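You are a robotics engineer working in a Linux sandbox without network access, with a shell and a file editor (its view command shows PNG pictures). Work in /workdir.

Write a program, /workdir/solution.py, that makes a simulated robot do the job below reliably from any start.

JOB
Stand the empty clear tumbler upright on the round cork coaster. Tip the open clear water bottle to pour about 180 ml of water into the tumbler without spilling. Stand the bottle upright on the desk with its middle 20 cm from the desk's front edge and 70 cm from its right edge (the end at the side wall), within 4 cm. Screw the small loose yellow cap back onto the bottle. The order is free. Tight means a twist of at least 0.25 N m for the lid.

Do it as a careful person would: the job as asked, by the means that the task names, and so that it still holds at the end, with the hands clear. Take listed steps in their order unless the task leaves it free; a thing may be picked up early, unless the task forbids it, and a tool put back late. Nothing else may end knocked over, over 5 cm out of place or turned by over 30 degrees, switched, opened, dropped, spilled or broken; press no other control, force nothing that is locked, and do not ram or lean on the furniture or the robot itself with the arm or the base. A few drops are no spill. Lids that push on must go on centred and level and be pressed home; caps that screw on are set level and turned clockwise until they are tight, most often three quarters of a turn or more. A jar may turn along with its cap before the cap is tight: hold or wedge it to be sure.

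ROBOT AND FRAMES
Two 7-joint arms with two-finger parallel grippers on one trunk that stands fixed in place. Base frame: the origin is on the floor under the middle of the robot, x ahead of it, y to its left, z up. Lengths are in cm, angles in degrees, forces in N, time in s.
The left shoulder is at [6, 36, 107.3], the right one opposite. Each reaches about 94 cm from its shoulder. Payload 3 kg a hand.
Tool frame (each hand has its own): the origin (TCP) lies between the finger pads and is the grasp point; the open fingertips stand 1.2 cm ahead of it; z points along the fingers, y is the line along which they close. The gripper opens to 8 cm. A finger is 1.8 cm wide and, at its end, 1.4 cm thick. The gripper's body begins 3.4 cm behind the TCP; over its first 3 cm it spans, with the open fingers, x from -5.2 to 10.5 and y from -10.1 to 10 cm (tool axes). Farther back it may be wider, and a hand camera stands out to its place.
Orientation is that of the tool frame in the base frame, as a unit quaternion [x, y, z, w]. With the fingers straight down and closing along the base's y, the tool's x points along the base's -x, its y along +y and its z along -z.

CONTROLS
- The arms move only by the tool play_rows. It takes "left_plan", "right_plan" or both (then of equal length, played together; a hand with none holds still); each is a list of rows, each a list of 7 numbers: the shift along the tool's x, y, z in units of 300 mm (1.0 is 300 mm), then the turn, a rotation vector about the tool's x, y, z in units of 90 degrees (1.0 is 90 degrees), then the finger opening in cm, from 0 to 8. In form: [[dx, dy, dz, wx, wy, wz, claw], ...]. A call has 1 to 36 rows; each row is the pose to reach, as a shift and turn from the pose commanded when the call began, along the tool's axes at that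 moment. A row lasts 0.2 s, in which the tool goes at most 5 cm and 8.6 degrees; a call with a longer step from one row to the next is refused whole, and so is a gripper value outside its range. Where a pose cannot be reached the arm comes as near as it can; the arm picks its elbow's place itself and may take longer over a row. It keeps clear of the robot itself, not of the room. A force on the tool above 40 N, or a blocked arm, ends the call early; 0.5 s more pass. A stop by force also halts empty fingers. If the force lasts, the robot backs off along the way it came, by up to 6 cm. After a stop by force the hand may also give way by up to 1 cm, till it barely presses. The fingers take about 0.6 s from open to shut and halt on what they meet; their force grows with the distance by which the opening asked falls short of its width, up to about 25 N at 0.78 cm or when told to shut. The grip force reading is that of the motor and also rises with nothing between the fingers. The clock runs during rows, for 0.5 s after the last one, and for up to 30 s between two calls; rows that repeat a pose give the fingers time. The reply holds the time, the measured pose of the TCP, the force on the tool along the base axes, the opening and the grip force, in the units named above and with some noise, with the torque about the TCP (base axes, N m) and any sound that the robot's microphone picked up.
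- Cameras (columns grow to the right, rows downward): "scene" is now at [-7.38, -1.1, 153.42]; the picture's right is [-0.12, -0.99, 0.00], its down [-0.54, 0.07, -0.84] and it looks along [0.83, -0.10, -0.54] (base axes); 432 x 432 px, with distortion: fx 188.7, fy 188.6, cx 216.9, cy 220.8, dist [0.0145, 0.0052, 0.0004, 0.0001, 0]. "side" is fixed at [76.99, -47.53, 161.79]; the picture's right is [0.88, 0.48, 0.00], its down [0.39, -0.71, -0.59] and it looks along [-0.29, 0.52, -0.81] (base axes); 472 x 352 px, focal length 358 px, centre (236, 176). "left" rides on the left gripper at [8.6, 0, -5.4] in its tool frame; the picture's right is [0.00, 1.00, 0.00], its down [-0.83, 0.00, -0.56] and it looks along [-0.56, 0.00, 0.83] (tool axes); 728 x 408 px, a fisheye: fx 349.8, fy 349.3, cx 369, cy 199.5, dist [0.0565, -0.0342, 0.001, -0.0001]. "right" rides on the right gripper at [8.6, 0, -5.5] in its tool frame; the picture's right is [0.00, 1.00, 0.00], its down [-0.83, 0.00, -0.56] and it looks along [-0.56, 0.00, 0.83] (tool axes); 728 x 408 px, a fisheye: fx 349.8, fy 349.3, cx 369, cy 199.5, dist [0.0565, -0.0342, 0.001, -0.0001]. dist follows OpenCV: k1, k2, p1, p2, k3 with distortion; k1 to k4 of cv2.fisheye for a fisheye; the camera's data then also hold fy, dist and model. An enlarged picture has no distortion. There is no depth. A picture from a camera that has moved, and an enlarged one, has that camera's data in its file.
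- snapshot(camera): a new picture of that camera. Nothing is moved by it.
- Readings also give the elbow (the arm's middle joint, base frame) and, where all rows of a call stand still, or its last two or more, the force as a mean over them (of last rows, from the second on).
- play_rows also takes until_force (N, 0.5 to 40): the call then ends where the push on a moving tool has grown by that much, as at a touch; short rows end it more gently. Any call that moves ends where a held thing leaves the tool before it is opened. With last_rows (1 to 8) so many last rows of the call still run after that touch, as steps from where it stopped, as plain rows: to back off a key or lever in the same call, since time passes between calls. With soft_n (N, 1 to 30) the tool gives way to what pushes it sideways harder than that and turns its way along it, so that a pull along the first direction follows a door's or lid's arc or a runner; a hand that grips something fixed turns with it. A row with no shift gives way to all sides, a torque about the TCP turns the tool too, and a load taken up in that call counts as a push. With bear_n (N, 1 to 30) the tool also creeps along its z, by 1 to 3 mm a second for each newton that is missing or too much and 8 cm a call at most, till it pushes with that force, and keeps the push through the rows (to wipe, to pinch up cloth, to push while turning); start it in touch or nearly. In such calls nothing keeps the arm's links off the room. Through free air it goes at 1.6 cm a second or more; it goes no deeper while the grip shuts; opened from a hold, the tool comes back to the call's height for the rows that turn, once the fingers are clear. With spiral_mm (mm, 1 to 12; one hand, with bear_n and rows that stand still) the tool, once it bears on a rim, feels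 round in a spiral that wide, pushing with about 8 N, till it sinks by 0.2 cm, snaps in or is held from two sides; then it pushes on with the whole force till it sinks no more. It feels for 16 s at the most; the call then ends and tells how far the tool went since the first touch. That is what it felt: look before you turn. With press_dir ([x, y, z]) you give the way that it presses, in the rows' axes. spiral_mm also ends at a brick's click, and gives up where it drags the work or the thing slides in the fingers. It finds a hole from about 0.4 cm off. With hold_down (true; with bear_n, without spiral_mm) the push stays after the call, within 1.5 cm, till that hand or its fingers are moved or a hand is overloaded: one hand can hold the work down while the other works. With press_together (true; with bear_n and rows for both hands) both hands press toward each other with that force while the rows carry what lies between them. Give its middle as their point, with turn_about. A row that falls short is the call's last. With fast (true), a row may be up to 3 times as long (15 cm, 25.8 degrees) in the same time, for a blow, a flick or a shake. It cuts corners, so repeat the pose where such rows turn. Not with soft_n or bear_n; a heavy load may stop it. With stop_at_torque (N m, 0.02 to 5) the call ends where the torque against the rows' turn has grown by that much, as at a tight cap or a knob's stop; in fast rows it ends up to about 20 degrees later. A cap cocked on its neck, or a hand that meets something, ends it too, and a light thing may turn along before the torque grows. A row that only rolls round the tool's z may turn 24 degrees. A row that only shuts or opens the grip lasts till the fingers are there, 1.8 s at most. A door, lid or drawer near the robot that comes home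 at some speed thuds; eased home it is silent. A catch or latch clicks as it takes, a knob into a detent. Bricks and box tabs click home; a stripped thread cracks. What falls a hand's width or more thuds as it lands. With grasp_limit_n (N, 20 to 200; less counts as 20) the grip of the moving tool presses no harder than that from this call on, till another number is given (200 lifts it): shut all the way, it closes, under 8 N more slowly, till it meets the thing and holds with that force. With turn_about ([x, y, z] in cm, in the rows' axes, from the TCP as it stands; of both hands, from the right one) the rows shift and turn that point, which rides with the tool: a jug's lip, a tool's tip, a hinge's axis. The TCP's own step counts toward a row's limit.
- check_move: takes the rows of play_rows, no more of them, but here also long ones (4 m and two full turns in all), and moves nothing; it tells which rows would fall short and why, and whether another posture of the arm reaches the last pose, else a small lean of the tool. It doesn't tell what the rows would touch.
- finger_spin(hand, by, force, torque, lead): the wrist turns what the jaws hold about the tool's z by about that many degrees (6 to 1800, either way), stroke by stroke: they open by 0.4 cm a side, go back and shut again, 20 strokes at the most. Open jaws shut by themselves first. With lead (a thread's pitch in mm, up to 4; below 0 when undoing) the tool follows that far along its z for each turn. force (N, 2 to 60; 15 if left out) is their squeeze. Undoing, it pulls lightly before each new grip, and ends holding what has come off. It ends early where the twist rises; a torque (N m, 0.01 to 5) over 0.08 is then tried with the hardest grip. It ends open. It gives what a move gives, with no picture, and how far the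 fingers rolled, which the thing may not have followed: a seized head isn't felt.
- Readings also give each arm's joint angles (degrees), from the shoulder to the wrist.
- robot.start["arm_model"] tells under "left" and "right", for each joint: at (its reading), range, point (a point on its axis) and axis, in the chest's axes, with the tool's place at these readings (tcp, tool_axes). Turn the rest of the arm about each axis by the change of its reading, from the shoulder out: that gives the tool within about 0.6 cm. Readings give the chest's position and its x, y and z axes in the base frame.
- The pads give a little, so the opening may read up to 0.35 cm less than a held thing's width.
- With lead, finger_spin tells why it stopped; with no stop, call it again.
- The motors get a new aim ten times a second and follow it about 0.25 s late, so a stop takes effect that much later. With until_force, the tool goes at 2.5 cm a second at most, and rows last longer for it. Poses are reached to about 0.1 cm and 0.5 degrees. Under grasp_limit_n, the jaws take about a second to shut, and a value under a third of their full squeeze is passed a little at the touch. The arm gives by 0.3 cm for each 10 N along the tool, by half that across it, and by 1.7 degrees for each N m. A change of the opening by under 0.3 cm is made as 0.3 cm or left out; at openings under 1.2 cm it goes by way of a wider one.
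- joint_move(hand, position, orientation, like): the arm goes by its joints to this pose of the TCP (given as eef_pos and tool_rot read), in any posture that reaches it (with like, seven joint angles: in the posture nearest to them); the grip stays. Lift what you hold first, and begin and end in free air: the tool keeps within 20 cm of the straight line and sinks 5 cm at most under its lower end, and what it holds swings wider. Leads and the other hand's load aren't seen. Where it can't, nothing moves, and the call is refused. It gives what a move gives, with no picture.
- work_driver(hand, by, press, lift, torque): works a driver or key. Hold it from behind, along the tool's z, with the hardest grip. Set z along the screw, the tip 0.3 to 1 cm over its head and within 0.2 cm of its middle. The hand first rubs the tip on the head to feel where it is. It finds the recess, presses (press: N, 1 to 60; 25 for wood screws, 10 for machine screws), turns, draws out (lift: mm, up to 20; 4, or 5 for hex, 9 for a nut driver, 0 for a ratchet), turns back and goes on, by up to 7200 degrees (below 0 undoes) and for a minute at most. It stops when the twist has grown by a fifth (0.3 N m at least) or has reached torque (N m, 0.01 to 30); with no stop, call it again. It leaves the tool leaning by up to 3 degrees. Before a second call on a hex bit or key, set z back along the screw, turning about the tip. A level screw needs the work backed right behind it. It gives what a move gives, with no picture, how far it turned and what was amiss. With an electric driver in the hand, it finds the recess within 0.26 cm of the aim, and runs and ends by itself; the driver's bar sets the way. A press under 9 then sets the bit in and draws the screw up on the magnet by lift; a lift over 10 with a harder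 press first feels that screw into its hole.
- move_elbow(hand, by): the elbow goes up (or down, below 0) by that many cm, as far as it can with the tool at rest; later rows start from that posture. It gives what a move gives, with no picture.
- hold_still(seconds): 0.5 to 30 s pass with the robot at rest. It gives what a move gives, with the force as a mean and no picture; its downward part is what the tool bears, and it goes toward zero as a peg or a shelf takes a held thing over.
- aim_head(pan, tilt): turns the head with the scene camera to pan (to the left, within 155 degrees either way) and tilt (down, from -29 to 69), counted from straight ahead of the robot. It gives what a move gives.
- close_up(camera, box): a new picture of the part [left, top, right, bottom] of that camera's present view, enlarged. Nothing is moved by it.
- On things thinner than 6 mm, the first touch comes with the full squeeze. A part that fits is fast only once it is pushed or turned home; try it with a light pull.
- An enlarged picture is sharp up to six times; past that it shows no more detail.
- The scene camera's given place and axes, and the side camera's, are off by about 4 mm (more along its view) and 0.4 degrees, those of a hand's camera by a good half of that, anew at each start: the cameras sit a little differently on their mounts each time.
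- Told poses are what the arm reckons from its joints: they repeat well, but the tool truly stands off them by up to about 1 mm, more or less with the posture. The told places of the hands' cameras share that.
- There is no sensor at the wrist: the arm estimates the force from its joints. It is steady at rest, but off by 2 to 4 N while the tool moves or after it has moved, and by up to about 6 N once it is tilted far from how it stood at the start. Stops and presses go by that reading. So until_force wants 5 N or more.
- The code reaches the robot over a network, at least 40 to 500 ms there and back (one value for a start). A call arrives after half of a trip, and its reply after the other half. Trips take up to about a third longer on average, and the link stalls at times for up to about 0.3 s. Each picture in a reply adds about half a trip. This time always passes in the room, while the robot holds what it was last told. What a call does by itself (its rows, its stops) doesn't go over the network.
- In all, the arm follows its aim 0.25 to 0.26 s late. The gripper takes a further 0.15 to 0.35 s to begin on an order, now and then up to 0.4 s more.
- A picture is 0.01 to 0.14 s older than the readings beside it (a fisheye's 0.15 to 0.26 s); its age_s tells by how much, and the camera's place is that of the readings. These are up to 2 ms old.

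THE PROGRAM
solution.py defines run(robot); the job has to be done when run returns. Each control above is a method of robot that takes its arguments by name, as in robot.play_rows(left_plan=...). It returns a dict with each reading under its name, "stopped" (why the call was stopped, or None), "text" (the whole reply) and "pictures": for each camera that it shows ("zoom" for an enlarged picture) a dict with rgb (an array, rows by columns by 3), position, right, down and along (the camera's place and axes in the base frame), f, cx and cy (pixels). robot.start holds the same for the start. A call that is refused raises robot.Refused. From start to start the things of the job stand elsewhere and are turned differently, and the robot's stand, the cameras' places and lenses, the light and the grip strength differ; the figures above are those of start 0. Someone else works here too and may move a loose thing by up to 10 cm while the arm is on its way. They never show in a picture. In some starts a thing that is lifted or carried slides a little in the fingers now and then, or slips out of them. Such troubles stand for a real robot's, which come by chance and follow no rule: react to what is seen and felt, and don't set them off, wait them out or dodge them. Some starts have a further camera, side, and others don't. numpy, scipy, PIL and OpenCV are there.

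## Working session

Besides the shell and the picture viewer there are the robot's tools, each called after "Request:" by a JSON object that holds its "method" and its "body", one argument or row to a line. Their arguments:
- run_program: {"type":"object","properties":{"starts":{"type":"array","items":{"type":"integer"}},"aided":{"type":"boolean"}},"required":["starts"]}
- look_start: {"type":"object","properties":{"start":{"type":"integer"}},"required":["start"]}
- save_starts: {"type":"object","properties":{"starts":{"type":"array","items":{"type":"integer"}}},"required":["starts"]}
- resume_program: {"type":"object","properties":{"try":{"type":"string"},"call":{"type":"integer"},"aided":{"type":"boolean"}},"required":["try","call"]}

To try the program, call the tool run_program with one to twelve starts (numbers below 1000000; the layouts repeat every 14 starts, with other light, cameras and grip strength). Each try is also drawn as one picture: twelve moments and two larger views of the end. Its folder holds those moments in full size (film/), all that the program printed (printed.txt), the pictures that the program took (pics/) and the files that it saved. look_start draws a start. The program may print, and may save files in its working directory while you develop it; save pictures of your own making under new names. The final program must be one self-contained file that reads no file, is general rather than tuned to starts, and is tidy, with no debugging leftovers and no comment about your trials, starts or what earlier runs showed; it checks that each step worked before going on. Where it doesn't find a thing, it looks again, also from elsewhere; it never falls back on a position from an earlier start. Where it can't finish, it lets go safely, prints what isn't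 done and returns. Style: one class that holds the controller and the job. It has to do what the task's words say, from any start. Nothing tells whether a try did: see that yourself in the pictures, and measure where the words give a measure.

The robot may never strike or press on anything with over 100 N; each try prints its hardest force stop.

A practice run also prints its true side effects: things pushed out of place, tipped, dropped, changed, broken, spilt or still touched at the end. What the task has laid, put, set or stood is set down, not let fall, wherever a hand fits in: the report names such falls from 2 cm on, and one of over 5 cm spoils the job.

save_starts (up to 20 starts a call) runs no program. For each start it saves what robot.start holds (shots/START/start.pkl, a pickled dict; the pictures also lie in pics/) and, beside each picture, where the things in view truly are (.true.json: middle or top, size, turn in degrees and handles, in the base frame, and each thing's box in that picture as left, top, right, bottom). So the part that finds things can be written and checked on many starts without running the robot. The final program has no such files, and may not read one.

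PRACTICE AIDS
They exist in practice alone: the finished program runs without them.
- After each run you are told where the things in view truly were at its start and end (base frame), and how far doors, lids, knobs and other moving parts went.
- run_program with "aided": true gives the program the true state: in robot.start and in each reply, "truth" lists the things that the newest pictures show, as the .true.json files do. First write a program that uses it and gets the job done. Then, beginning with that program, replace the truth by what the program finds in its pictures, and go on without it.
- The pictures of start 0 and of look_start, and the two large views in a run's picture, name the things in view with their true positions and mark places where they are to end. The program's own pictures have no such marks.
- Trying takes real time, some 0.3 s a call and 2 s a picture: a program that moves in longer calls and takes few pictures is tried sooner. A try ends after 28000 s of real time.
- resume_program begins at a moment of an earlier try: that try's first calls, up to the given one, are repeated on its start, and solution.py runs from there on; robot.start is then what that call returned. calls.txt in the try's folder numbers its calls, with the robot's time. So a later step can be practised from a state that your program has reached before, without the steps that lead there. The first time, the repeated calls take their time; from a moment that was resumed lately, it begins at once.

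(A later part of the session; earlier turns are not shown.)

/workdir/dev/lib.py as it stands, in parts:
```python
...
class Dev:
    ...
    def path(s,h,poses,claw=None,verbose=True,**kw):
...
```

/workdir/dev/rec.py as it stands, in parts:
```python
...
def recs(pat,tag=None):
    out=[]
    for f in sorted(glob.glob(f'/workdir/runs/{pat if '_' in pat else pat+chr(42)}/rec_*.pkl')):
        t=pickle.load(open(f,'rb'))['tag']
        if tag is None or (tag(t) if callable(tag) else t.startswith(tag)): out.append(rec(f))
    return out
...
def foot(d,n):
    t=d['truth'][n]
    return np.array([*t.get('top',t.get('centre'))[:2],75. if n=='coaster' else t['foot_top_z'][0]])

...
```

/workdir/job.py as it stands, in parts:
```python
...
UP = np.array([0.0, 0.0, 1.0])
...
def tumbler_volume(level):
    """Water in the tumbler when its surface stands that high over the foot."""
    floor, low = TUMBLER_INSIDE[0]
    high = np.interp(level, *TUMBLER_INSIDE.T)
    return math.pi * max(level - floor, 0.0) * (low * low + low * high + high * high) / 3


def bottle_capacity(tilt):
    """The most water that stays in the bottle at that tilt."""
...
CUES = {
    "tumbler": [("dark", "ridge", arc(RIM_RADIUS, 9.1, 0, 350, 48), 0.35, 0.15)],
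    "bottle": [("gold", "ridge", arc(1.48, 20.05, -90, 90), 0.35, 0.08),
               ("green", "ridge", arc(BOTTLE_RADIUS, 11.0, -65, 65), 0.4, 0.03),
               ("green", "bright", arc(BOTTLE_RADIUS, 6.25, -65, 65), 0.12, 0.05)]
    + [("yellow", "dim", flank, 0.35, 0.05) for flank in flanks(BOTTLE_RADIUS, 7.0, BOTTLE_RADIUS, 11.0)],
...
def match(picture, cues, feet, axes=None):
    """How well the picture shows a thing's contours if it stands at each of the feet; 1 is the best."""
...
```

View /tmp/m.png

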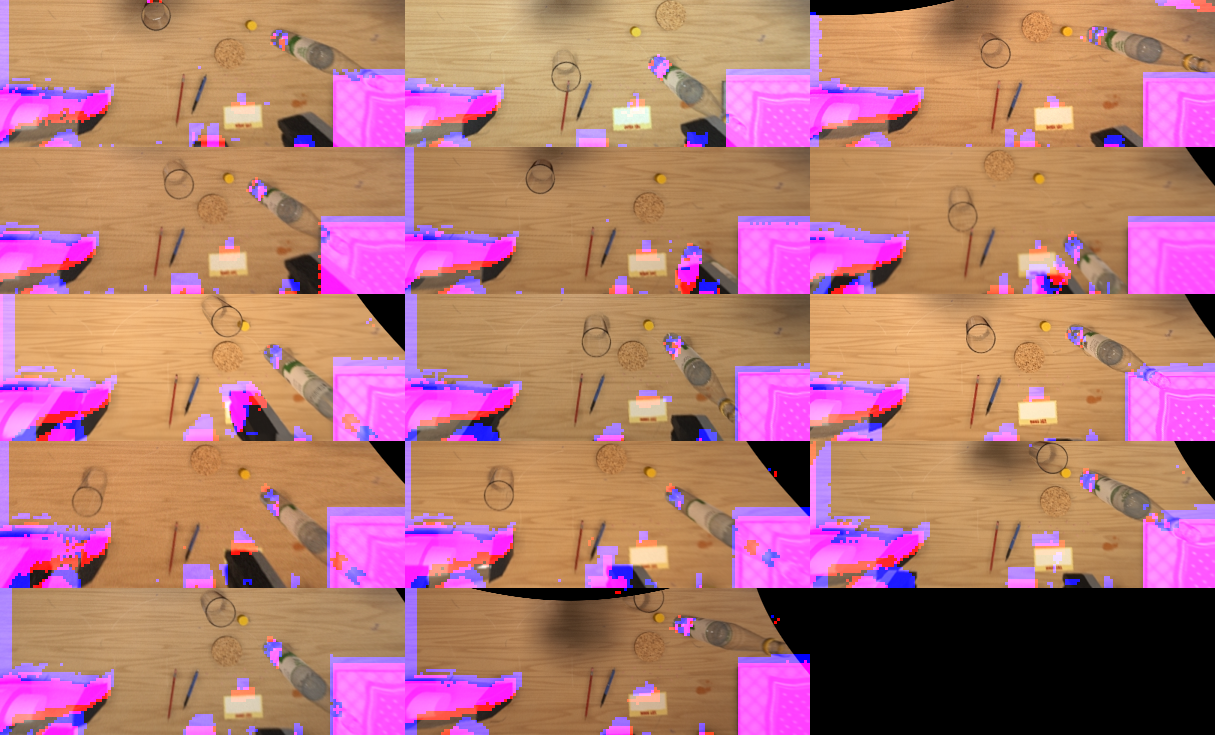

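```bash
cd /workdir; cat > /tmp/flow.py <<'EOF'
import sys; sys.path.insert(0,'/workdir/dev')
from rec import *
from job import *
from scipy.optimize import least_squares
L=np.arange(1.75,8.6,.03); TI=np.arange(45,100,.25); CA=np.array([bottle_capacity(t) for t in TI])
runs=[]
for run in ('014_start0','015_start1','015_start13','015_start2','015_start9'):
    T={int(l.split()[0]):float(l.split()[1]) for l in open(f'/workdir/runs/{run}/calls.txt')}
    D=[]
    for d in recs(run,lambda t:t.startswith('pour ') and t[5] in '678'):
        s=match(d['pic'],CUES['water'],foot(d,'tumbler')+L[:,None]*UP); v=tumbler_volume(L[s.argmax()]) if s.max()>.15 else np.nan
        D.append((T[d['n']-2],T[d['n']-1],T[d['n']],float(d['tag'][5:]),v))
    runs.append(np.array(D)); print(run,[(round(a[2]-D[0][2],1),a[3],round(a[4]) if a[4]==a[4] else None) for a in D])
def sim(D,V,k,v0,e):
    ts=np.arange(D[0,1],D[-1,2],.02); tt=np.ravel(np.c_[D[:,0]+.25,D[:,1]-.25]); aa=np.ravel(np.c_[np.r_[D[0,3],D[:-1,3]],D[:,3]])
    c=np.interp(np.interp(ts,tt,aa),TI,CA); p=0; out=[]
    for x in c: p+=.02*k*(max(V-p-x-v0,0)/20)**e; out.append(p)
    return np.interp(D[:,2]-.45,ts,out)
def res(x): return np.concatenate([np.nan_to_num(sim(D,V,x[0],0,x[1])-D[:,4]) for D,V in zip(runs,x[2:])])
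r=least_squares(res,[5,1.5,340,335,390,290,335]); print(r.x,np.abs(r.fun).max(),r.fun.std())
EOF
python /tmp/flow.py
```

```text
014_start0 [(0.0, 65.0, None), (3.3, 72.0, None), (5.7, 76.0, None), (7.6, 79.0, None), (11.5, 82.0, None), (14.5, 84.0, 40), (17.4, 86.0, 70), (19.3, 87.0, 89), (21.2, 88.0, 114), (22.3, 88.01, 122), (23.4, 88.02, 131)]
015_start1 [(0.0, 72.0, None), (2.8, 77.0, None), (6.8, 80.0, None), (9.8, 82.0, None), (12.8, 84.0, 36), (15.7, 86.0, 65), (17.7, 87.0, 89), (19.7, 88.0, 111), (20.9, 88.01, 123)]
015_start13 [(0.0, 72.0, None), (3.7, 77.0, None), (8.4, 80.0, None), (12.2, 82.0, 40), (16.0, 84.0, 74), (19.8, 86.0, 116), (22.7, 87.0, 142), (25.5, 88.0, 162), (27.5, 88.01, 175)]
015_start2 [(0.0, 72.0, None), (2.7, 77.0, None), (6.6, 80.0, None), (9.5, 82.0, None), (12.4, 84.0, None), (15.4, 86.0, 30), (17.3, 87.0, 52), (19.1, 88.0, 70), (20.3, 88.01, 81)]
015_start9 [(0.0, 72.0, None), (2.8, 77.0, None), (6.8, 80.0, None), (9.9, 82.0, None), (12.9, 84.0, 32), (15.9, 86.0, 70), (17.9, 87.0, 89), (19.9, 88.0, 116), (21.1, 88.01, 126)]
[  7.3    0.37 360.34 355.71 388.3  303.91 357.07] 8.069646189256758 2.2200230910981067/tmp/flow.py:17: RuntimeWarning: overflow encountered in scalar power
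  for x in c: p+=.02*k*(max(V-p-x-v0,0)/20)**e; out.append(p)
scipy/optimize/_lsq/trf.py:527: RuntimeWarning: overflow encountered in dot
  cost_new = 0.5 * np.dot(f_new, f_new)
```

```bash
cd /workdir; wc -l src/*.py dev/*.py; cat src/a_head.py; cat src/b_vision.py
```

```text
  139 src/a_head.py
  131 src/b_vision.py
  243 src/c_control.py
    0 src/d_look.py
  137 src/e_handle.py
  166 src/f_job.py
   97 src/g_rest.py
   67 dev/aided.py
   18 dev/batch.py
   37 dev/cam.py
   32 dev/evalshots.py
   24 dev/evalv.py
   58 dev/fake.py
   59 dev/kin.py
   60 dev/lib.py
   30 dev/rec.py
   22 dev/track.py
 1320 total
"""Stand the tumbler on the coaster, pour 180 ml into it, cap the bottle and stand it at its place.

The right hand moves the tumbler, watches the pour, fits the cap and carries the closed bottle.
The left hand pours and holds the bottle against the twist. Things are found with the hand
cameras, and every move is first rehearsed on a model of the arms.

Units are cm, degrees and ml. A pose is [x, y, z, yaw, pitch, roll]: pitch 0 points the fingers
down, pitch 90 points them level toward yaw, and roll turns about the fingers.
"""
import itertools
import math

import cv2
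import numpy as np
from scipy.spatial.transform import Rotation

# The job
POUR_ML = 180.0
GOAL_FROM_FRONT, GOAL_FROM_RIGHT, GOAL_TOLERANCE = 20.0, 70.0, 4.0
TIGHT_TORQUE = 0.38

# The things: heights count from each thing's foot
DESK_TOP = 75.0
COASTER_RADIUS, COASTER_HEIGHT = 5.0, 0.6
CAP_RADIUS, CAP_HEIGHT = 1.6, 1.32
RIM_RADIUS, TUMBLER_HEIGHT = 3.82, 9.2
TUMBLER_INSIDE = np.array([[1.1, 3.25], [9.2, 3.68]])  # height, radius
BOTTLE_RADIUS, BOTTLE_HEIGHT, MOUTH_RADIUS = 3.2, 21.3, 1.1
BOTTLE_INSIDE = np.array([[0.15, 2.6], [1.0, 3.12], [13.6, 3.12], [15, 2.9], [19.3, 1.15], [21.3, 1.1]])
LABEL_LOW, LABEL_HIGH = 6.25, 11.1
COLLAR_RADIUS, COLLAR_LOW, COLLAR_HIGH = 1.6, 19.85, 20.2  # the yellow band under the thread
CAP_SEATED, CAP_TIGHT = 20.65, 20.38  # the cap's lower edge on the neck
THREAD_PITCH_MM = 3.2
OUTLINES = {  # stacked cylinders: radius, top
    "tumbler": [(4.0, TUMBLER_HEIGHT)],
    "bottle": [(3.25, 16.5), (2.3, 19.0), (1.7, 21.8)],
    "cap": [(CAP_RADIUS, CAP_HEIGHT)],
    "coaster": [(COASTER_RADIUS, COASTER_HEIGHT)],
}

# The handling
CAMERA_IN_TOOL, CAMERA_LEAN = np.array([8.6, 0.0, -5.45]), 34.0
FINGERTIP = 1.2
PAD_BORDER = np.array([[0.73, 5.07, 0.91], [0.73, 5.05, -0.49], [0.73, 4.04, -1.46]])  # of the black pad, fully open
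CARRY_HEIGHT = 2.2
CARRY_SPEED = 8.0
BOTTLE_GRIP_HEIGHT, BOTTLE_GRIP_SHORT = 8.0, 0.4
OPENINGS = {("right", "tumbler"): 3.4, ("right", "cap"): 5.0, ("right", "bottle"): 6.0, ("left", "bottle"): 8.0}
GRIPPED = {("right", "tumbler"): (0.15, 1.0), ("right", "cap"): (2.7, 3.4), ("right", "bottle"): (2.7, 3.5),
           ("left", "bottle"): (5.6, 6.6)}
YAWS = {"left": range(-110, 11, 5), "right": range(-100, 221, 10)}
CLUTTER_FROM_FRONT, CLUTTER_HEIGHT = 48.0, 25.0  # the back of the desk is kept clear of
REST = {"left": np.array([60.0, 30.0, 120.0, -15.0, 0.0, 0.0]), "right": np.array([60.0, -24.0, 118.0, 15.0, 0.0, 0.0])}
SIDE_GRIP_POSE = np.array([66.0, 34.0, 116.0, -45.0, 90.0, 180.0])
SIDE_GRIP_POSTURE = [-80.0, 30.0, 90.0, 125.0, 135.0, 30.0, 20.0]
PARKING_Y = -34.0
LIP_SHORT = 0.6  # the stream leaves the lip this far before the tumbler's middle
WATCH_DIP = 20.0
POUR_SLACK = 7.0
FIRST_TURN = 100.0
ATTEMPTS, ROUNDS = 5, 8

UP = np.array([0.0, 0.0, 1.0])
NO_ARM = np.array([[0.0, 0.0, -100.0, 0.0]])
OTHER = {"left": "right", "right": "left"}


class Setback(Exception):
    """A step did not work out and has to be tried again from a safe state."""


def turn_of(pose):
    """Rotation matrices of one or more poses."""
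    pose = np.asarray(pose, float)
    angles = pose[..., 3:].reshape(-1, 3) * [1, -1, 1] + [0, 180, 0]
    return Rotation.from_euler("ZYZ", angles, degrees=True).as_matrix().reshape(pose.shape[:-1] + (3, 3))


def pose_with(point, in_tool, yaw, pitch, roll=0.0):
    """The pose that brings a point which rides with the tool to the given point."""
    pose = np.array([0.0, 0.0, 0.0, yaw, pitch, roll])
    pose[:3] = point - turn_of(pose) @ np.asarray(in_tool, float)
    return pose


def shifted(pose, shift):
    return pose + np.concatenate([shift, np.zeros(3)])


def heading(yaw):
    return np.array([math.cos(math.radians(yaw)), math.sin(math.radians(yaw)), 0.0])


def circle(count):
    angle = np.arange(count) * 2 * math.pi / count
    return np.stack([np.cos(angle), np.sin(angle), np.zeros(count)], axis=1)


def apart(a, b):
    """Distance along the desk."""
    return np.linalg.norm(np.asarray(a)[..., :2] - np.asarray(b)[..., :2], axis=-1)


def hand_balls(opening):
    """The gripper, its camera and the wrist as rows of x, y, z, radius; the four finger balls come first."""
    balls = [(0, side * (opening / 2 + out), z, radius)
             for side in (-1, 1) for out, z, radius in ((0.7, 0.2, 1.0), (1.1, -2.0, 1.4))]
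    balls += [(5.3 * x, 10.2 * y, z, 0) for x, y, _ in circle(16) for z in (-3.4, -7.0, -10.0)]
    balls += [(x, y, -3.4, 0) for x in (-2.5, 2.5) for y in (-5.5, -2, 2, 5.5)]
    balls += [(x, y, z, 0) for x in (7.0, 11.0) for y in (-1.5, 1.5) for z in (-4.0, -8.0)]
    balls += [(0, -5.2, -8, 4.6), (0, 5.2, -8, 4.6), (9, 0, -6.2, 2.0), (0, 0, -13.5, 5.0),
              (4.5, 0, -13.0, 4.2), (0, 0, -20.7, 5.8)]
    return np.array(balls, float)


def thing_balls(name):
    """An upright thing as rows of x, y, z, radius, about the middle of its foot."""
    radius, height = OUTLINES[name][0][0], OUTLINES[name][-1][1]
    balls = [(*(radius * point), 0) for point in circle(10)]
    for z in np.arange(radius, height, 2.5):
        balls.append((0, 0, z, next(r for r, top in OUTLINES[name] if z <= top)))
    return np.array(balls, float)


def tumbler_volume(level):
    """Water in the tumbler when its surface stands that high over the foot."""
    floor, low = TUMBLER_INSIDE[0]
    high = np.interp(level, *TUMBLER_INSIDE.T)
    return math.pi * max(level - floor, 0.0) * (low * low + low * high + high * high) / 3


def bottle_capacity(tilt):
    """The most water that stays in the bottle at that tilt."""
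    z = np.linspace(BOTTLE_INSIDE[0, 0], BOTTLE_HEIGHT, 200)
    radius = np.interp(z, *BOTTLE_INSIDE.T)
    surface = np.clip((MOUTH_RADIUS - (BOTTLE_HEIGHT - z) / math.tan(math.radians(tilt))) / radius, -1, 1)
    area = radius ** 2 * (np.arccos(surface) - surface * np.sqrt(1 - surface ** 2))
    return float(area.sum() * (z[1] - z[0]))


def arc(radius, height, first, last, count=16):
    """Part of a circle about a thing's axis, as rows of: toward the camera, across, up."""
    angle = np.radians(np.linspace(first, last, count))
    return np.stack([radius * np.cos(angle), radius * np.sin(angle), np.full(count, height)], axis=1)


def flanks(low_radius, low, high_radius, high):
    """The right and the left outline of a cone, in the same terms."""
    ends = np.array([[0.12 * low_radius, low_radius, low], [0.12 * high_radius, high_radius, high]])
    return np.linspace(*ends, 8), np.linspace(*ends[::-1], 8) * [1, -1, 1]


def cap_cues(height, breadth=0.15, clear=0.12):
    return [("gold", "bright", arc(1.5, height + 1.27, 105, 255, 24), breadth, clear),
            ("gold", "bright", arc(1.52, height + 0.07, -75, 75, 24), breadth, clear)]


# What things look like. A cue holds: a channel of the picture, the kind of contour in it, the
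# contour's points, its breadth, and the contrast that counts as clear.
CUES = {
    "tumbler": [("dark", "ridge", arc(RIM_RADIUS, 9.1, 0, 350, 48), 0.35, 0.15)],
    "bottle": [("gold", "ridge", arc(1.48, 20.05, -90, 90), 0.35, 0.08),
               ("green", "ridge", arc(BOTTLE_RADIUS, 11.0, -65, 65), 0.4, 0.03),
               ("green", "bright", arc(BOTTLE_RADIUS, 6.25, -65, 65), 0.12, 0.05)]
    + [("yellow", "dim", flank, 0.35, 0.05) for flank in flanks(BOTTLE_RADIUS, 7.0, BOTTLE_RADIUS, 11.0)],
    "cap": cap_cues(0.0),
    "coaster": [("speckle", "bright", arc(COASTER_RADIUS, 0.5, 0, 345, 24), 1.0, 0.4),
                ("speckle", "area", arc(2.5, 0.6, 0, 315, 12), 1.0, 0.4),
                ("green", "dim", arc(COASTER_RADIUS, 0.6, 100, 260), 0.35, 0.02),
                ("dark", "bright", arc(COASTER_RADIUS, 0.0, -80, 80), 0.3, 0.1)],
    "closed bottle": cap_cues(CAP_TIGHT),
    "tumbler wall": [("yellow", "groove", flank, 0.35, 0.03) for flank in flanks(3.5, 3.0, 3.77, 8.0)],
    "collar": [("yellow", "bright", arc(1.545, 19.87, -85, 85, 40), 0.05, 0.3)],
    "water": [("yellow", "groove", arc(3.48, 0.05, -55, 55, 24), 0.2, 0.03),
              ("dark", "ridge", arc(3.48, 0.05, -60, 60, 24), 0.25, 0.06),
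              ("yellow", "dim", arc(3.48, -0.07, -65, 65, 16), 0.12, 0.04),
              ("yellow", "dim", arc(3.48, 0.1, 110, 250, 32), 0.12, 0.04)],
    # These are given in axes of their own: the bottle's, the tool's and the desk's.
    "ring": [("gold", "ridge", arc(1.48, 20.05, 0, 350, 36), 0.3, 0.08)],
    "pads": [("dark", "bright", np.linspace(*PAD_BORDER[i:i + 2], 12)[1:-1][::-side] * [1, side, 1], 0.05, 1.0)
             for side in (1, -1) for i in (0, 1)],
    "front edge": [(name, kind, np.linspace([0, 60, 0], [0, -70, 0], 66), 0.6, clear)
                   for name, kind, clear in (("green", "bright", 0.03), ("dark", "dim", 0.15))],
    "right edge": [("yellow", "bright", np.linspace([2, 0, 0], [26, 0, 0], 24), 0.6, 0.1)],
}


def project(picture, points):
    """The pixels at which points of the base frame appear."""
    axes = np.array([picture["right"], picture["down"], picture["along"]], np.float32)
    x, y, z = np.moveaxis((points - picture["position"]).astype(np.float32) @ axes.T, -1, 0)
    if picture.get("model") == "fisheye":
        radius = np.hypot(x, y) + 1e-6
        angle = np.minimum(np.arctan2(radius, z), 1.3)
        scale = angle * np.polyval(np.float32([*picture["dist"][::-1], 1]), angle * angle) / radius
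    else:
        scale = 1 / np.maximum(z, 1e-3)
    return np.stack([picture["cx"] + picture["f"] * scale * x,
                     picture["cy"] + picture.get("fy", picture["f"]) * scale * y], axis=-1)


def sample(image, pixels):
    """Values of an image at a grid of pixels; not a number outside it."""
    parts = [cv2.remap(image, part, None, cv2.INTER_LINEAR, borderValue=(np.nan,) * 3)
             for part in np.array_split(pixels.astype(np.float32), 1 + len(pixels) // 30000)]
    return np.concatenate(parts)


def channel(picture, name):
    """A quality of each pixel whose contrasts are the same in light and shade; it is kept with the picture."""
    if name in picture:
        return picture[name]
    if name == "gold":  # yellower than the wood of the desk
        yellow = channel(picture, "yellow")
        image = np.maximum(yellow, np.percentile(yellow[::4, ::4], 70))
    elif name == "wood":
        yellow = channel(picture, "yellow")
        image = np.float32((yellow > 0.5 * np.percentile(yellow[::4, ::4], 80)) & (channel(picture, "green") < -0.04))
    elif name == "speckle":  # fine detail that runs all ways, over a whole patch, as in cork
        wood = channel(picture, "wood")
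        energy = np.log(np.maximum(cv2.cornerMinEigenVal(channel(picture, "dark"), 5), 1e-7)) / 2
        image = cv2.GaussianBlur(np.clip(energy - np.median(energy[wood > 0]), 0, 1.5) * wood, (0, 0), 1.2)
        image = cv2.morphologyEx(image, cv2.MORPH_OPEN, cv2.getStructuringElement(cv2.MORPH_ELLIPSE, (13, 13)))
    else:
        rgb = cv2.GaussianBlur(picture["rgb"].astype(np.float32), (0, 0), max(0.6, picture["f"] / 900)) + 8
        red, green, blue = np.moveaxis(rgb, -1, 0)
        picture.update(yellow=1 - blue / np.minimum(red, green), green=(green - red) / (green + red),
                       dark=-np.log(red + green + blue))
        image = picture[name]
    picture[name] = image
    return image


def match(picture, cues, feet, axes=None):
    """How well the picture shows a thing's contours if it stands at each of the feet; 1 is the best."""
    if axes is None:
        toward = (picture["position"] - feet) * [1, 1, 0] / apart(picture["position"], feet)[:, None]
        axes = np.stack([toward, np.cross(UP, toward), np.broadcast_to(UP, feet.shape)], axis=1)
    scores = []
    for name, kind, contour, breadth, clear in cues:
        points = feet[:, None] + contour @ axes
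        image, pixels = channel(picture, name), project(picture, points)
        size = breadth * picture["f"] / np.linalg.norm(picture["position"] - points[:, len(contour) // 2], axis=1)
        outward = np.gradient(pixels, axis=1)[..., ::-1] * np.float32([-1, 1])
        outward *= (np.maximum(size, 1.3)[:, None] / (np.linalg.norm(outward, axis=2) + 1e-6))[..., None]
        inner, on, outer = (sample(image, pixels + side * outward) for side in (-1, 0, 1))
        contrast = {"bright": inner - outer, "dim": outer - inner, "area": on,
                    "ridge": on - np.maximum(inner, outer), "groove": np.minimum(inner, outer) - on}[kind]
        contrast = np.nan_to_num(contrast).clip(-clear / 2, None)
        scores.append(contrast / (np.abs(contrast) + clear))
    return np.hstack(scores).mean(axis=1)


def grid(reach, step):
    """Points that fill a box about the origin."""
    lines = [np.arange(-math.ceil(half / step), math.ceil(half / step) + 1) * step for half in reach]
    return np.stack(np.meshgrid(*lines, indexing="ij"), axis=-1).reshape(-1, 3)


def locate(pictures, cues, middle, reach, step, axes=None):
    """The foot within reach of the middle at which the pictures show the cues best, and the best picture's score."""
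    directions = np.eye(3) if axes is None else axes
    feet = middle + grid(reach, step) @ directions
    for _ in range(4):
        scores = np.array([match(picture, cues, feet, axes) for picture in pictures])
        best = np.argsort(-scores.sum(axis=0))[:8]
        result = feet[best[0]], scores[:, best[0]].max()
        feet = (feet[best, None] + grid(np.sign(reach) * step, step / 2) @ directions).reshape(-1, 3)
        step /= 2
    return result
```

```bash
cd /workdir; cat src/c_control.py; cat src/e_handle.py
```

```text
class PouringJob:
    """The controller of the two arms and the job that they do."""

    def __init__(self, robot):
        self.robot = robot
        self.state = robot.start
        self.random = np.random.default_rng(0)
        self.arm = {hand: self.arm_geometry(hand) for hand in OTHER}
        self.pose = {hand: np.array([*self.state[hand + "_eef_pos"], 0.0, 0.0, 0.0]) for hand in OTHER}
        self.commanded = {hand: self.measured(hand) for hand in OTHER}
        self.claw = {hand: 8.0 for hand in OTHER}
        self.load = {hand: None for hand in OTHER}  # name, and foot and axes in the tool frame
        self.place = {}  # the middle of the foot of each thing that stands on the desk
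        self.front, self.goal = 0.0, None
        self.poured = 0.0
        self.cap_is_tight = False

    # Model of the arms

    def arm_geometry(self, hand):
        """Joints of an arm in the base frame, and the balls that stand for its forearm."""
        model = self.state["arm_model"][hand]
        chest, axes = np.array(self.state["chest position"]), np.array(self.state["chest axes"])
        points, spin = chest + np.array(model["point"]) @ axes, np.array(model["axis"]) @ axes
        spin /= np.linalg.norm(spin, axis=1, keepdims=True)
        limits = np.array(model["range"], float)
        limits[3, 0] = 27.0  # the elbow is straight there
        elbow, wrist = points[3], points[4]
        housing = spin[5] * (1 if hand == "right" else -1)
        back = (elbow - wrist) / np.linalg.norm(elbow - wrist)
        forearm = [(*(wrist + back * b + housing * h), radius) for b, h, radius in
                   ((0, 0, 6), (0, 7.5, 5.5), (9, 7.5, 4.5), (17, 4, 5.5), (25, 0, 7), (39, 0, 9))]
        return {"at": np.array(model["at"]), "points": points, "spin": spin, "limits": limits,
                "tcp": chest + np.array(model["tcp"]) @ axes,
                "axes": self.measured(hand)[1], "forearm": np.array(forearm)}

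    def kinematics(self, hand, joints):
        """For rows of joint angles: the TCP, the tool's axes, the Jacobian and the forearm's balls."""
        arm = self.arm[hand]
        turn, shift = np.tile(np.eye(3), (len(joints), 1, 1)), np.zeros((len(joints), 3))
        points, spins, forearm = [], [], None
        for i, (point, spin) in enumerate(zip(arm["points"], arm["spin"])):
            points.append(turn @ point + shift)
            spins.append(turn @ spin)
            turn = turn @ Rotation.from_rotvec(np.outer(joints[:, i] - arm["at"][i], spin), degrees=True).as_matrix()
            shift = points[-1] - turn @ point
            if i == 4:
                forearm = arm["forearm"][:, :3] @ turn.swapaxes(1, 2) + shift[:, None]
        tcp = turn @ arm["tcp"] + shift
        points, spins = np.stack(points, 1), np.stack(spins, 1)
        jacobian = np.concatenate([np.cross(spins, tcp[:, None] - points), 30 * spins], axis=2).swapaxes(1, 2)
        return tcp, turn @ arm["axes"], jacobian, forearm

    def follow(self, hand, joints, poses, rounds=2):
        """Joint angles that reach the poses with the least motion, as the arm itself does, and what they miss by."""
        goal, limits = turn_of(poses), self.arm[hand]["limits"]
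        for remaining in range(rounds, -1, -1):
            tcp, axes, jacobian, _ = self.kinematics(hand, joints)
            error = np.hstack([poses[:, :3] - tcp, 30 * Rotation.from_matrix(goal @ axes.swapaxes(1, 2)).as_rotvec()])
            if not remaining:
                return joints, np.linalg.norm(error, axis=1)
            gain = np.linalg.solve(jacobian @ jacobian.swapaxes(1, 2) + 0.3 * np.eye(6), error[..., None])
            step = np.degrees(jacobian.swapaxes(1, 2) @ gain)[..., 0]
            step /= np.maximum(1, np.abs(step).max(axis=1, keepdims=True) / 15)
            joints = np.clip(joints + step, limits[:, 0], limits[:, 1])

    def body(self, hand, joints, load, opening):
        """Centres and radii of the balls of a hand, its forearm and, last, its load."""
        tcp, axes, _, forearm = self.kinematics(hand, joints)
        own = hand_balls(opening)
        centres = [own[:, :3] @ axes.swapaxes(1, 2) + tcp[:, None], forearm]
        radii = [own[:, 3], self.arm[hand]["forearm"][:, 3]]
        if load:
            name, foot, thing_axes = load
            balls = thing_balls(name)
            centres.append((balls[:, :3] @ thing_axes.T + foot) @ axes.swapaxes(1, 2) + tcp[:, None])
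            radii.append(balls[:, 3])
        return np.concatenate(centres, axis=1), np.concatenate(radii), len(own) + forearm.shape[1]

    def arm_balls(self, hand, joints=None):
        """The solid balls of an arm, by default as it stands, for the other arm to keep clear of."""
        joints = self.joints(hand) if joints is None else joints
        carried = self.load[hand] if self.load[hand] and self.load[hand][0] not in self.place else None
        centres, radii, _ = self.body(hand, joints[None], carried, self.claw[hand])
        return np.column_stack([centres[0], radii])[radii > 0]

    def clearance(self, centres, radii, own, things, other_arm):
        """The least gap of each body to the desk, the things on it and the other arm."""
        x, y, z = centres[..., 0], centres[..., 1], centres[..., 2] - DESK_TOP
        desk = np.hypot(np.maximum(self.front - x, 0), np.maximum(z, 0)) - radii
        back = np.maximum(self.front + CLUTTER_FROM_FRONT - x, z - CLUTTER_HEIGHT) - radii
        gaps = [desk[:, 4:own].min(axis=1) + 0.3, back.min(axis=1) + 2]
        for name, foot in things.items():
            beside = np.hypot(x - foot[0], y - foot[1])
            for radius, top in OUTLINES[name]:
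                over = z + DESK_TOP - foot[2] - top
                gaps.append((np.maximum(beside - radius, over * (3 if top < 2 else 1)) - radii).min(axis=1))
        solid = radii > 0
        between = np.linalg.norm(centres[:, solid, None] - other_arm[:, :3], axis=3)
        gaps.append((between - radii[solid, None] - other_arm[:, 3]).min(axis=(1, 2)) - 2)
        return np.min(gaps, axis=0)

    def rehearse(self, hand, paths, ignore=(), jump=True, load=None, opening=None, other_arm=None):
        """Costs of candidate paths (infinite where one does not work) and the joint angles at their ends.

        With jump, the way to a path's first pose only settles the posture and is not checked.
        """
        paths = np.asarray(paths, float)
        count, limits = len(paths), self.arm[hand]["limits"]
        start, joints = np.tile(self.pose[hand], (count, 1)), np.tile(self.joints(hand), (count, 1))
        load = load or self.load[hand]
        opening = self.claw[hand] if opening is None else opening
        other_arm = self.arm_balls(OTHER[hand]) if other_arm is None else other_arm
        things = {name: foot for name, foot in self.place.items() if name not in ignore}
        works, margin, gap = np.ones(count, bool), np.full(count, np.inf), np.full(count, np.inf)
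        for leg in range(paths.shape[1]):
            way = paths[:, leg] - start
            checked = leg > 0 or not jump
            size = max(np.linalg.norm(way[:, :3], axis=1).max() / 2.5, np.abs(way[:, 3:]).sum(axis=1).max() / 8)
            steps = max(1, math.ceil(size if checked else size / 2))
            for step in range(1, steps + 1):
                live = np.flatnonzero(works)
                if not len(live):
                    break
                poses = start[live] + way[live] * step / steps
                angles, miss = self.follow(hand, joints[live], poses, 2 if step < steps else 4)
                joints[live] = angles
                if checked or step == steps:
                    room = np.minimum(angles - limits[:, 0], limits[:, 1] - angles).min(axis=1)
                    free = self.clearance(*self.body(hand, angles, load, opening), things, other_arm)
                    margin[live], gap[live] = np.minimum(margin[live], room), np.minimum(gap[live], free)
                    works[live] = (miss < 0.4) & (room > 3) & (free > 0.4)
            start = paths[:, leg]
        cost = 2 * (np.maximum(25 - margin, 0) / 20) ** 2 + 3 * (np.maximum(4 - gap, 0) / 3.5) ** 2
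        return np.where(works, cost, np.inf), joints

    # Moves

    def measured(self, hand):
        return np.array(self.state[hand + "_eef_pos"]), Rotation.from_quat(self.state[hand + "_tool_rot"]).as_matrix()

    def joints(self, hand):
        return np.array(self.state[hand + "_joint angles"])

    def resume_from_reading(self, hand):
        """Take over the pose in which the robot itself has left a hand."""
        position, axes = self.commanded[hand] = self.measured(hand)
        pose = self.pose[hand] = np.concatenate([position, self.pose[hand][3:]])
        if pose[4] == 0:
            pose[3] += Rotation.from_matrix(axes @ turn_of(pose).T).as_rotvec(degrees=True)[2]

    def play(self, hand, poses, **options):
        """Run through the poses in one call; tells why it was stopped, if it was."""
        poses = np.asarray(poses, float)
        position, axes = self.commanded[hand]
        shifts = (poses[:, :3] - position) @ axes / 30
        turns = Rotation.from_matrix(axes.T @ turn_of(poses)).as_rotvec(degrees=True) / 90
        rows = np.column_stack([shifts, turns, np.full(len(poses), self.claw[hand])])
        self.state = self.robot.play_rows(**{hand + "_plan": rows.tolist()}, **options)
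        position, axes = self.measured(hand)
        poses = np.vstack([self.pose[hand], poses])
        errors = Rotation.from_matrix(axes @ turn_of(poses).swapaxes(1, 2)).as_rotvec()
        misses = np.linalg.norm(poses[:, :3] - position, axis=1) + 20 * np.linalg.norm(errors, axis=1)
        stopped = self.state["stopped"] or ("the arm fell short" if misses[-1] > 1.5 else None)
        if stopped or "bear_n" in options:
            self.pose[hand] = poses[np.argmin(misses)]
            self.resume_from_reading(hand)
        else:
            # Readings jitter and commands drift: the belief lies between the two.
            self.pose[hand] = poses[-1]
            self.commanded[hand] = (poses[-1, :3] + 0.4 * (position - poses[-1, :3]),
                                    Rotation.from_rotvec(0.4 * errors[-1]).as_matrix() @ turn_of(poses[-1]))
        return stopped

    def move(self, hand, goal, speed=15.0, turn_rate=26.0):
        """A straight, eased move."""
        start = self.pose[hand]
        way = goal - start
        count = max(2, math.ceil(5 * max(np.linalg.norm(way[:3]) / speed, np.abs(way[3:]).sum() / turn_rate)))
        parts = math.ceil(count / 36)
        time = np.linspace(0, 1, math.ceil(count / parts) + 1)[1:]
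        for part in range(parts):
            stopped = self.play(hand, start + np.outer((part + time * time * (3 - 2 * time)) / parts, way))
            if stopped:
                raise Setback(stopped)

    def feel(self, hand, goal, speed=2.0, force=6.0):
        """A slow move that ends at a touch; tells whether there was one."""
        start = self.pose[hand]
        count = min(36, max(2, math.ceil(5 * np.linalg.norm((goal - start)[:3]) / speed)))
        return bool(self.play(hand, np.linspace(start, goal, count + 1)[1:], until_force=force))

    def feel_down(self, hand, height, speed=1.5):
        """Lower the TCP toward a height; an early touch counts only if it is felt twice. Tells the height left."""
        goal, before = self.pose[hand].copy(), np.inf
        goal[2] = height
        while self.feel(hand, goal, speed):
            left = self.pose[hand][2] - height
            if left < 0.6 or before - left < 0.3:
                break
            before = left
        return self.pose[hand][2] - height

    def travel(self, hand, goal, **options):
        if not self.try_travel(hand, goal, **options):
            raise Setback(f"the {hand} hand finds no clear way")

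    def try_travel(self, hand, goal, ignore=(), speed=15.0, climb=25.0):
        """Go to a pose by the cheapest clear way that rises by climb at the most; tells whether there is one."""
        start = self.pose[hand]
        paths = [[start, start, goal]]
        for height in max(start[2], goal[2]) + np.linspace(0, climb, 6):
            paths.append([shifted(end, UP * (height - end[2])) for end in (start, goal)] + [goal])
        fair = self.rehearse(hand, [[start], [goal]], ignore)[0].max() + 0.7
        for more in (0, 150, 400):
            paths += [self.detour(start, goal, climb) for _ in range(more)]
            cost, _ = self.rehearse(hand, paths, ignore, jump=False)
            if cost.min() < fair:
                break
        if not np.isfinite(cost.min()):
            return False
        legs = np.diff(np.array([[start] + path for path in paths]), axis=1)
        for pose in paths[np.argmin(cost + np.linalg.norm(legs[..., :3], axis=2).sum(axis=1) / 30)]:
            if np.abs(pose - self.pose[hand]).max() > 0.02:
                self.move(hand, pose, speed)
        return True

    def detour(self, start, goal, climb):
        """A path to the goal by way of two random poses."""
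        spread = self.random.uniform(3, 16)
        path = [start + (goal - start) * share for share in np.sort(self.random.uniform(-0.3, 1.3, 2)).clip(0, 1)]
        for pose in path:
            pose[[0, 1, 3]] += self.random.normal(0, spread, 3)
            pose[2] += self.random.uniform(0, climb) * self.random.integers(2)
        return path + [goal]

    def set_claw(self, hand, opening):
        """Open or shut the fingers and wait for them; tells the opening that they reach."""
        self.claw[hand] = opening
        self.state = self.robot.play_rows(**{hand + "_plan": [[0, 0, 0, 0, 0, 0, opening]] * 5})
        return self.state[hand + "_opening"]

    # Taking things and putting them down

    def grips(self, hand, name):
        """Ways to hold a thing, as pitch, roll and the load that the hand then has."""
        if hand == "left":
            ways = [(90, 180, [BOTTLE_GRIP_SHORT, 0, -BOTTLE_GRIP_HEIGHT])]
        elif name == "bottle":
            ways = [(pitch, 0, [0, 0, -CAP_TIGHT - 0.4]) for pitch in (0, 12, 24)]
        elif name == "cap":
            ways = [(pitch, 0, [0, 0, -heading(pitch) @ [FINGERTIP, 0.9, 0] - 0.15]) for pitch in (0, 12, 21)]
        else:
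            ways = [(pitch, 0, [0, side * (RIM_RADIUS - 0.1), depth - TUMBLER_HEIGHT]) for side in (-1, 1)
                    for pitch, depth in ((0, 2.1), (10, 1.9), (-10, 1.9), (20, 1.4), (-20, 1.4), (25, 1.1))]
        axes = [turn_of([0, 0, 0, 0, pitch, roll]).T for pitch, roll, _ in ways]
        return [(pitch, roll, (name, back @ foot, back)) for (pitch, roll, foot), back in zip(ways, axes)]

    def stand_offs(self, hand, name, grip):
        """The poses on the way in to a grip, from each of which the thing is looked at."""
        if hand == "left":
            return [shifted(grip, UP * up - heading(grip[3]) * back) for back, up in ((13, 12), (7, 0))]
        return [shifted(grip, UP * up) for up in ((10, 3) if name == "cap" else (13, 4.5))]

    def plan_put(self, hand, grip, spots, ignore=()):
        """Poses that stand a load on the spots, with their costs."""
        pitch, roll, load = grip
        poses = np.array([pose_with(spot, load[1], yaw, pitch, roll) for spot in spots for yaw in YAWS[hand]])
        paths = [[self.stand_offs(hand, load[0], pose)[-1], shifted(pose, UP * CARRY_HEIGHT), pose] for pose in poses]
        return poses, self.rehearse(hand, paths, (load[0], *ignore), load=load, opening=OPENINGS[hand, load[0]])[0]

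    def plan_take(self, hand, name, spots=None, ignore=(), level=False):
        """The best cost, grip and way in for taking a thing, so that it can also be stood on one of the spots."""
        best = (np.inf, None, None)
        for grip in self.grips(hand, name)[:1 if level else None]:
            pitch, roll, load = grip
            poses = [pose_with(self.place[name], load[1], yaw, pitch, roll) for yaw in YAWS[hand]]
            paths = np.array([self.stand_offs(hand, name, pose) + [pose] for pose in poses])
            cost, _ = self.rehearse(hand, paths, (name, *ignore), opening=OPENINGS[hand, name])
            cost += np.abs(paths[:, 0, 3] - self.pose[hand][3]) / 200 + abs(pitch) % 90 / 40
            if spots is not None and cost.min() < best[0]:
                cost += self.plan_put(hand, grip, spots, ignore)[1].min()
            if cost.min() < best[0]:
                best = (cost.min(), grip, paths[np.argmin(cost)])
        return best

    def take(self, hand, name, spots=None, ignore=(), level=False):
        """Close in on a thing, looking at it on the way, and grip it."""
        for _ in range(ATTEMPTS):
            _, grip, path = self.plan_take(hand, name, spots, ignore, level)
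            if grip is None:
                raise Setback(f"the {hand} hand can't get at the {name}")
            self.travel(hand, path[0])
            if self.close_in(hand, name, path):
                break
        else:
            raise Setback(f"the {name} does not stay in one place")
        low, high = GRIPPED[hand, name]
        if not low < self.set_claw(hand, 0.0) < high:
            self.set_claw(hand, OPENINGS[hand, name])
            self.back_off(hand, name)
            raise Setback(f"the grip missed the {name}")
        position, axes = self.measured(hand)
        foot = axes.T @ (self.place.pop(name) - position)
        self.load[hand] = (name, np.array([foot[0], grip[2][1][1], foot[2]]), grip[2][2])

    def close_in(self, hand, name, path):
        """Follow the way in, corrected by each look; tells whether the thing was still there."""
        planned = self.place[name]
        self.set_claw(hand, OPENINGS[hand, name])
        for stage in (1, 2):
            seen = self.look(hand, name)
            shift = self.place[name] - planned
            if not seen or np.linalg.norm(shift) > 2.0:
                self.move(hand, path[0])
                if not seen:
                    self.search(name)
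                return False
            if stage == 1:
                self.move(hand, shifted(path[1], shift), speed=10)
        way = path[-1, :3] - path[-2, :3]
        self.move(hand, shifted(path[-1], shift - way * 0.8), speed=6)
        if hand == "left":
            self.move(hand, shifted(path[-1], shift), speed=4)
        elif self.feel_down(hand, path[-1, 2] + shift[2]) > 0.5:
            self.move(hand, path[0])
            return False
        return True

    def holds(self, hand):
        name = self.load[hand][0]
        low, high = GRIPPED[hand, name]
        return low < self.state[hand + "_opening"] < high

    def foot_of_load(self, hand):
        position, axes = self.measured(hand)
        return position + axes @ self.load[hand][1]

    def lift(self, hand):
        """Raise the load just clear of the desk and make sure that it came along."""
        self.move(hand, shifted(self.pose[hand], UP * (DESK_TOP + CARRY_HEIGHT - self.foot_of_load(hand)[2])), speed=3)
        if not self.holds(hand):
            raise Setback(f"the {self.load[hand][0]} slipped out")

    def carry(self, hand, spots, extra=0.0, ignore=()):
        """Carry the load low over the desk to the best of the spots; tells that spot."""
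        _, _, _, yaw, pitch, roll = self.pose[hand]
        poses, cost = self.plan_put(hand, (pitch, roll, self.load[hand]), spots, ignore)
        cost += np.repeat(np.broadcast_to(extra, len(spots)), len(YAWS[hand])) + np.abs(poses[:, 3] - yaw) / 100
        for choice in np.argsort(cost)[:4]:
            if np.isfinite(cost[choice]):
                spot = spots[choice // len(YAWS[hand])]
                if self.carry_to(hand, shifted(poses[choice], UP * (DESK_TOP + CARRY_HEIGHT - spot[2]))):
                    return spot
        raise Setback(f"there is no way to carry the {self.load[hand][0]} to its place")

    def carry_to(self, hand, goal):
        """Travel with the load, as low as the things in the way allow; tells whether there was a way."""
        return any(self.try_travel(hand, goal, speed=CARRY_SPEED, climb=climb) for climb in (0.0, 12.0))

    def set_down(self, hand, height):
        """Lower the load until it stands on a surface at that height."""
        self.feel_down(hand, self.pose[hand][2] - (self.foot_of_load(hand)[2] - height) - 0.5)
        if not self.holds(hand):
            raise Setback(f"the {self.load[hand][0]} slipped out")
        self.place[self.load[hand][0]] = np.array([*self.foot_of_load(hand)[:2], height])

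    def let_go(self, hand):
        name = self.load[hand][0]
        self.set_claw(hand, OPENINGS[hand, name])
        self.load[hand] = None
        self.back_off(hand, name)

    def back_off(self, hand, name):
        """Draw the open fingers straight away from a thing, then farther where there is room."""
        far, near = self.stand_offs(hand, name, self.pose[hand])
        self.move(hand, near, speed=6)
        self.try_travel(hand, far)
```

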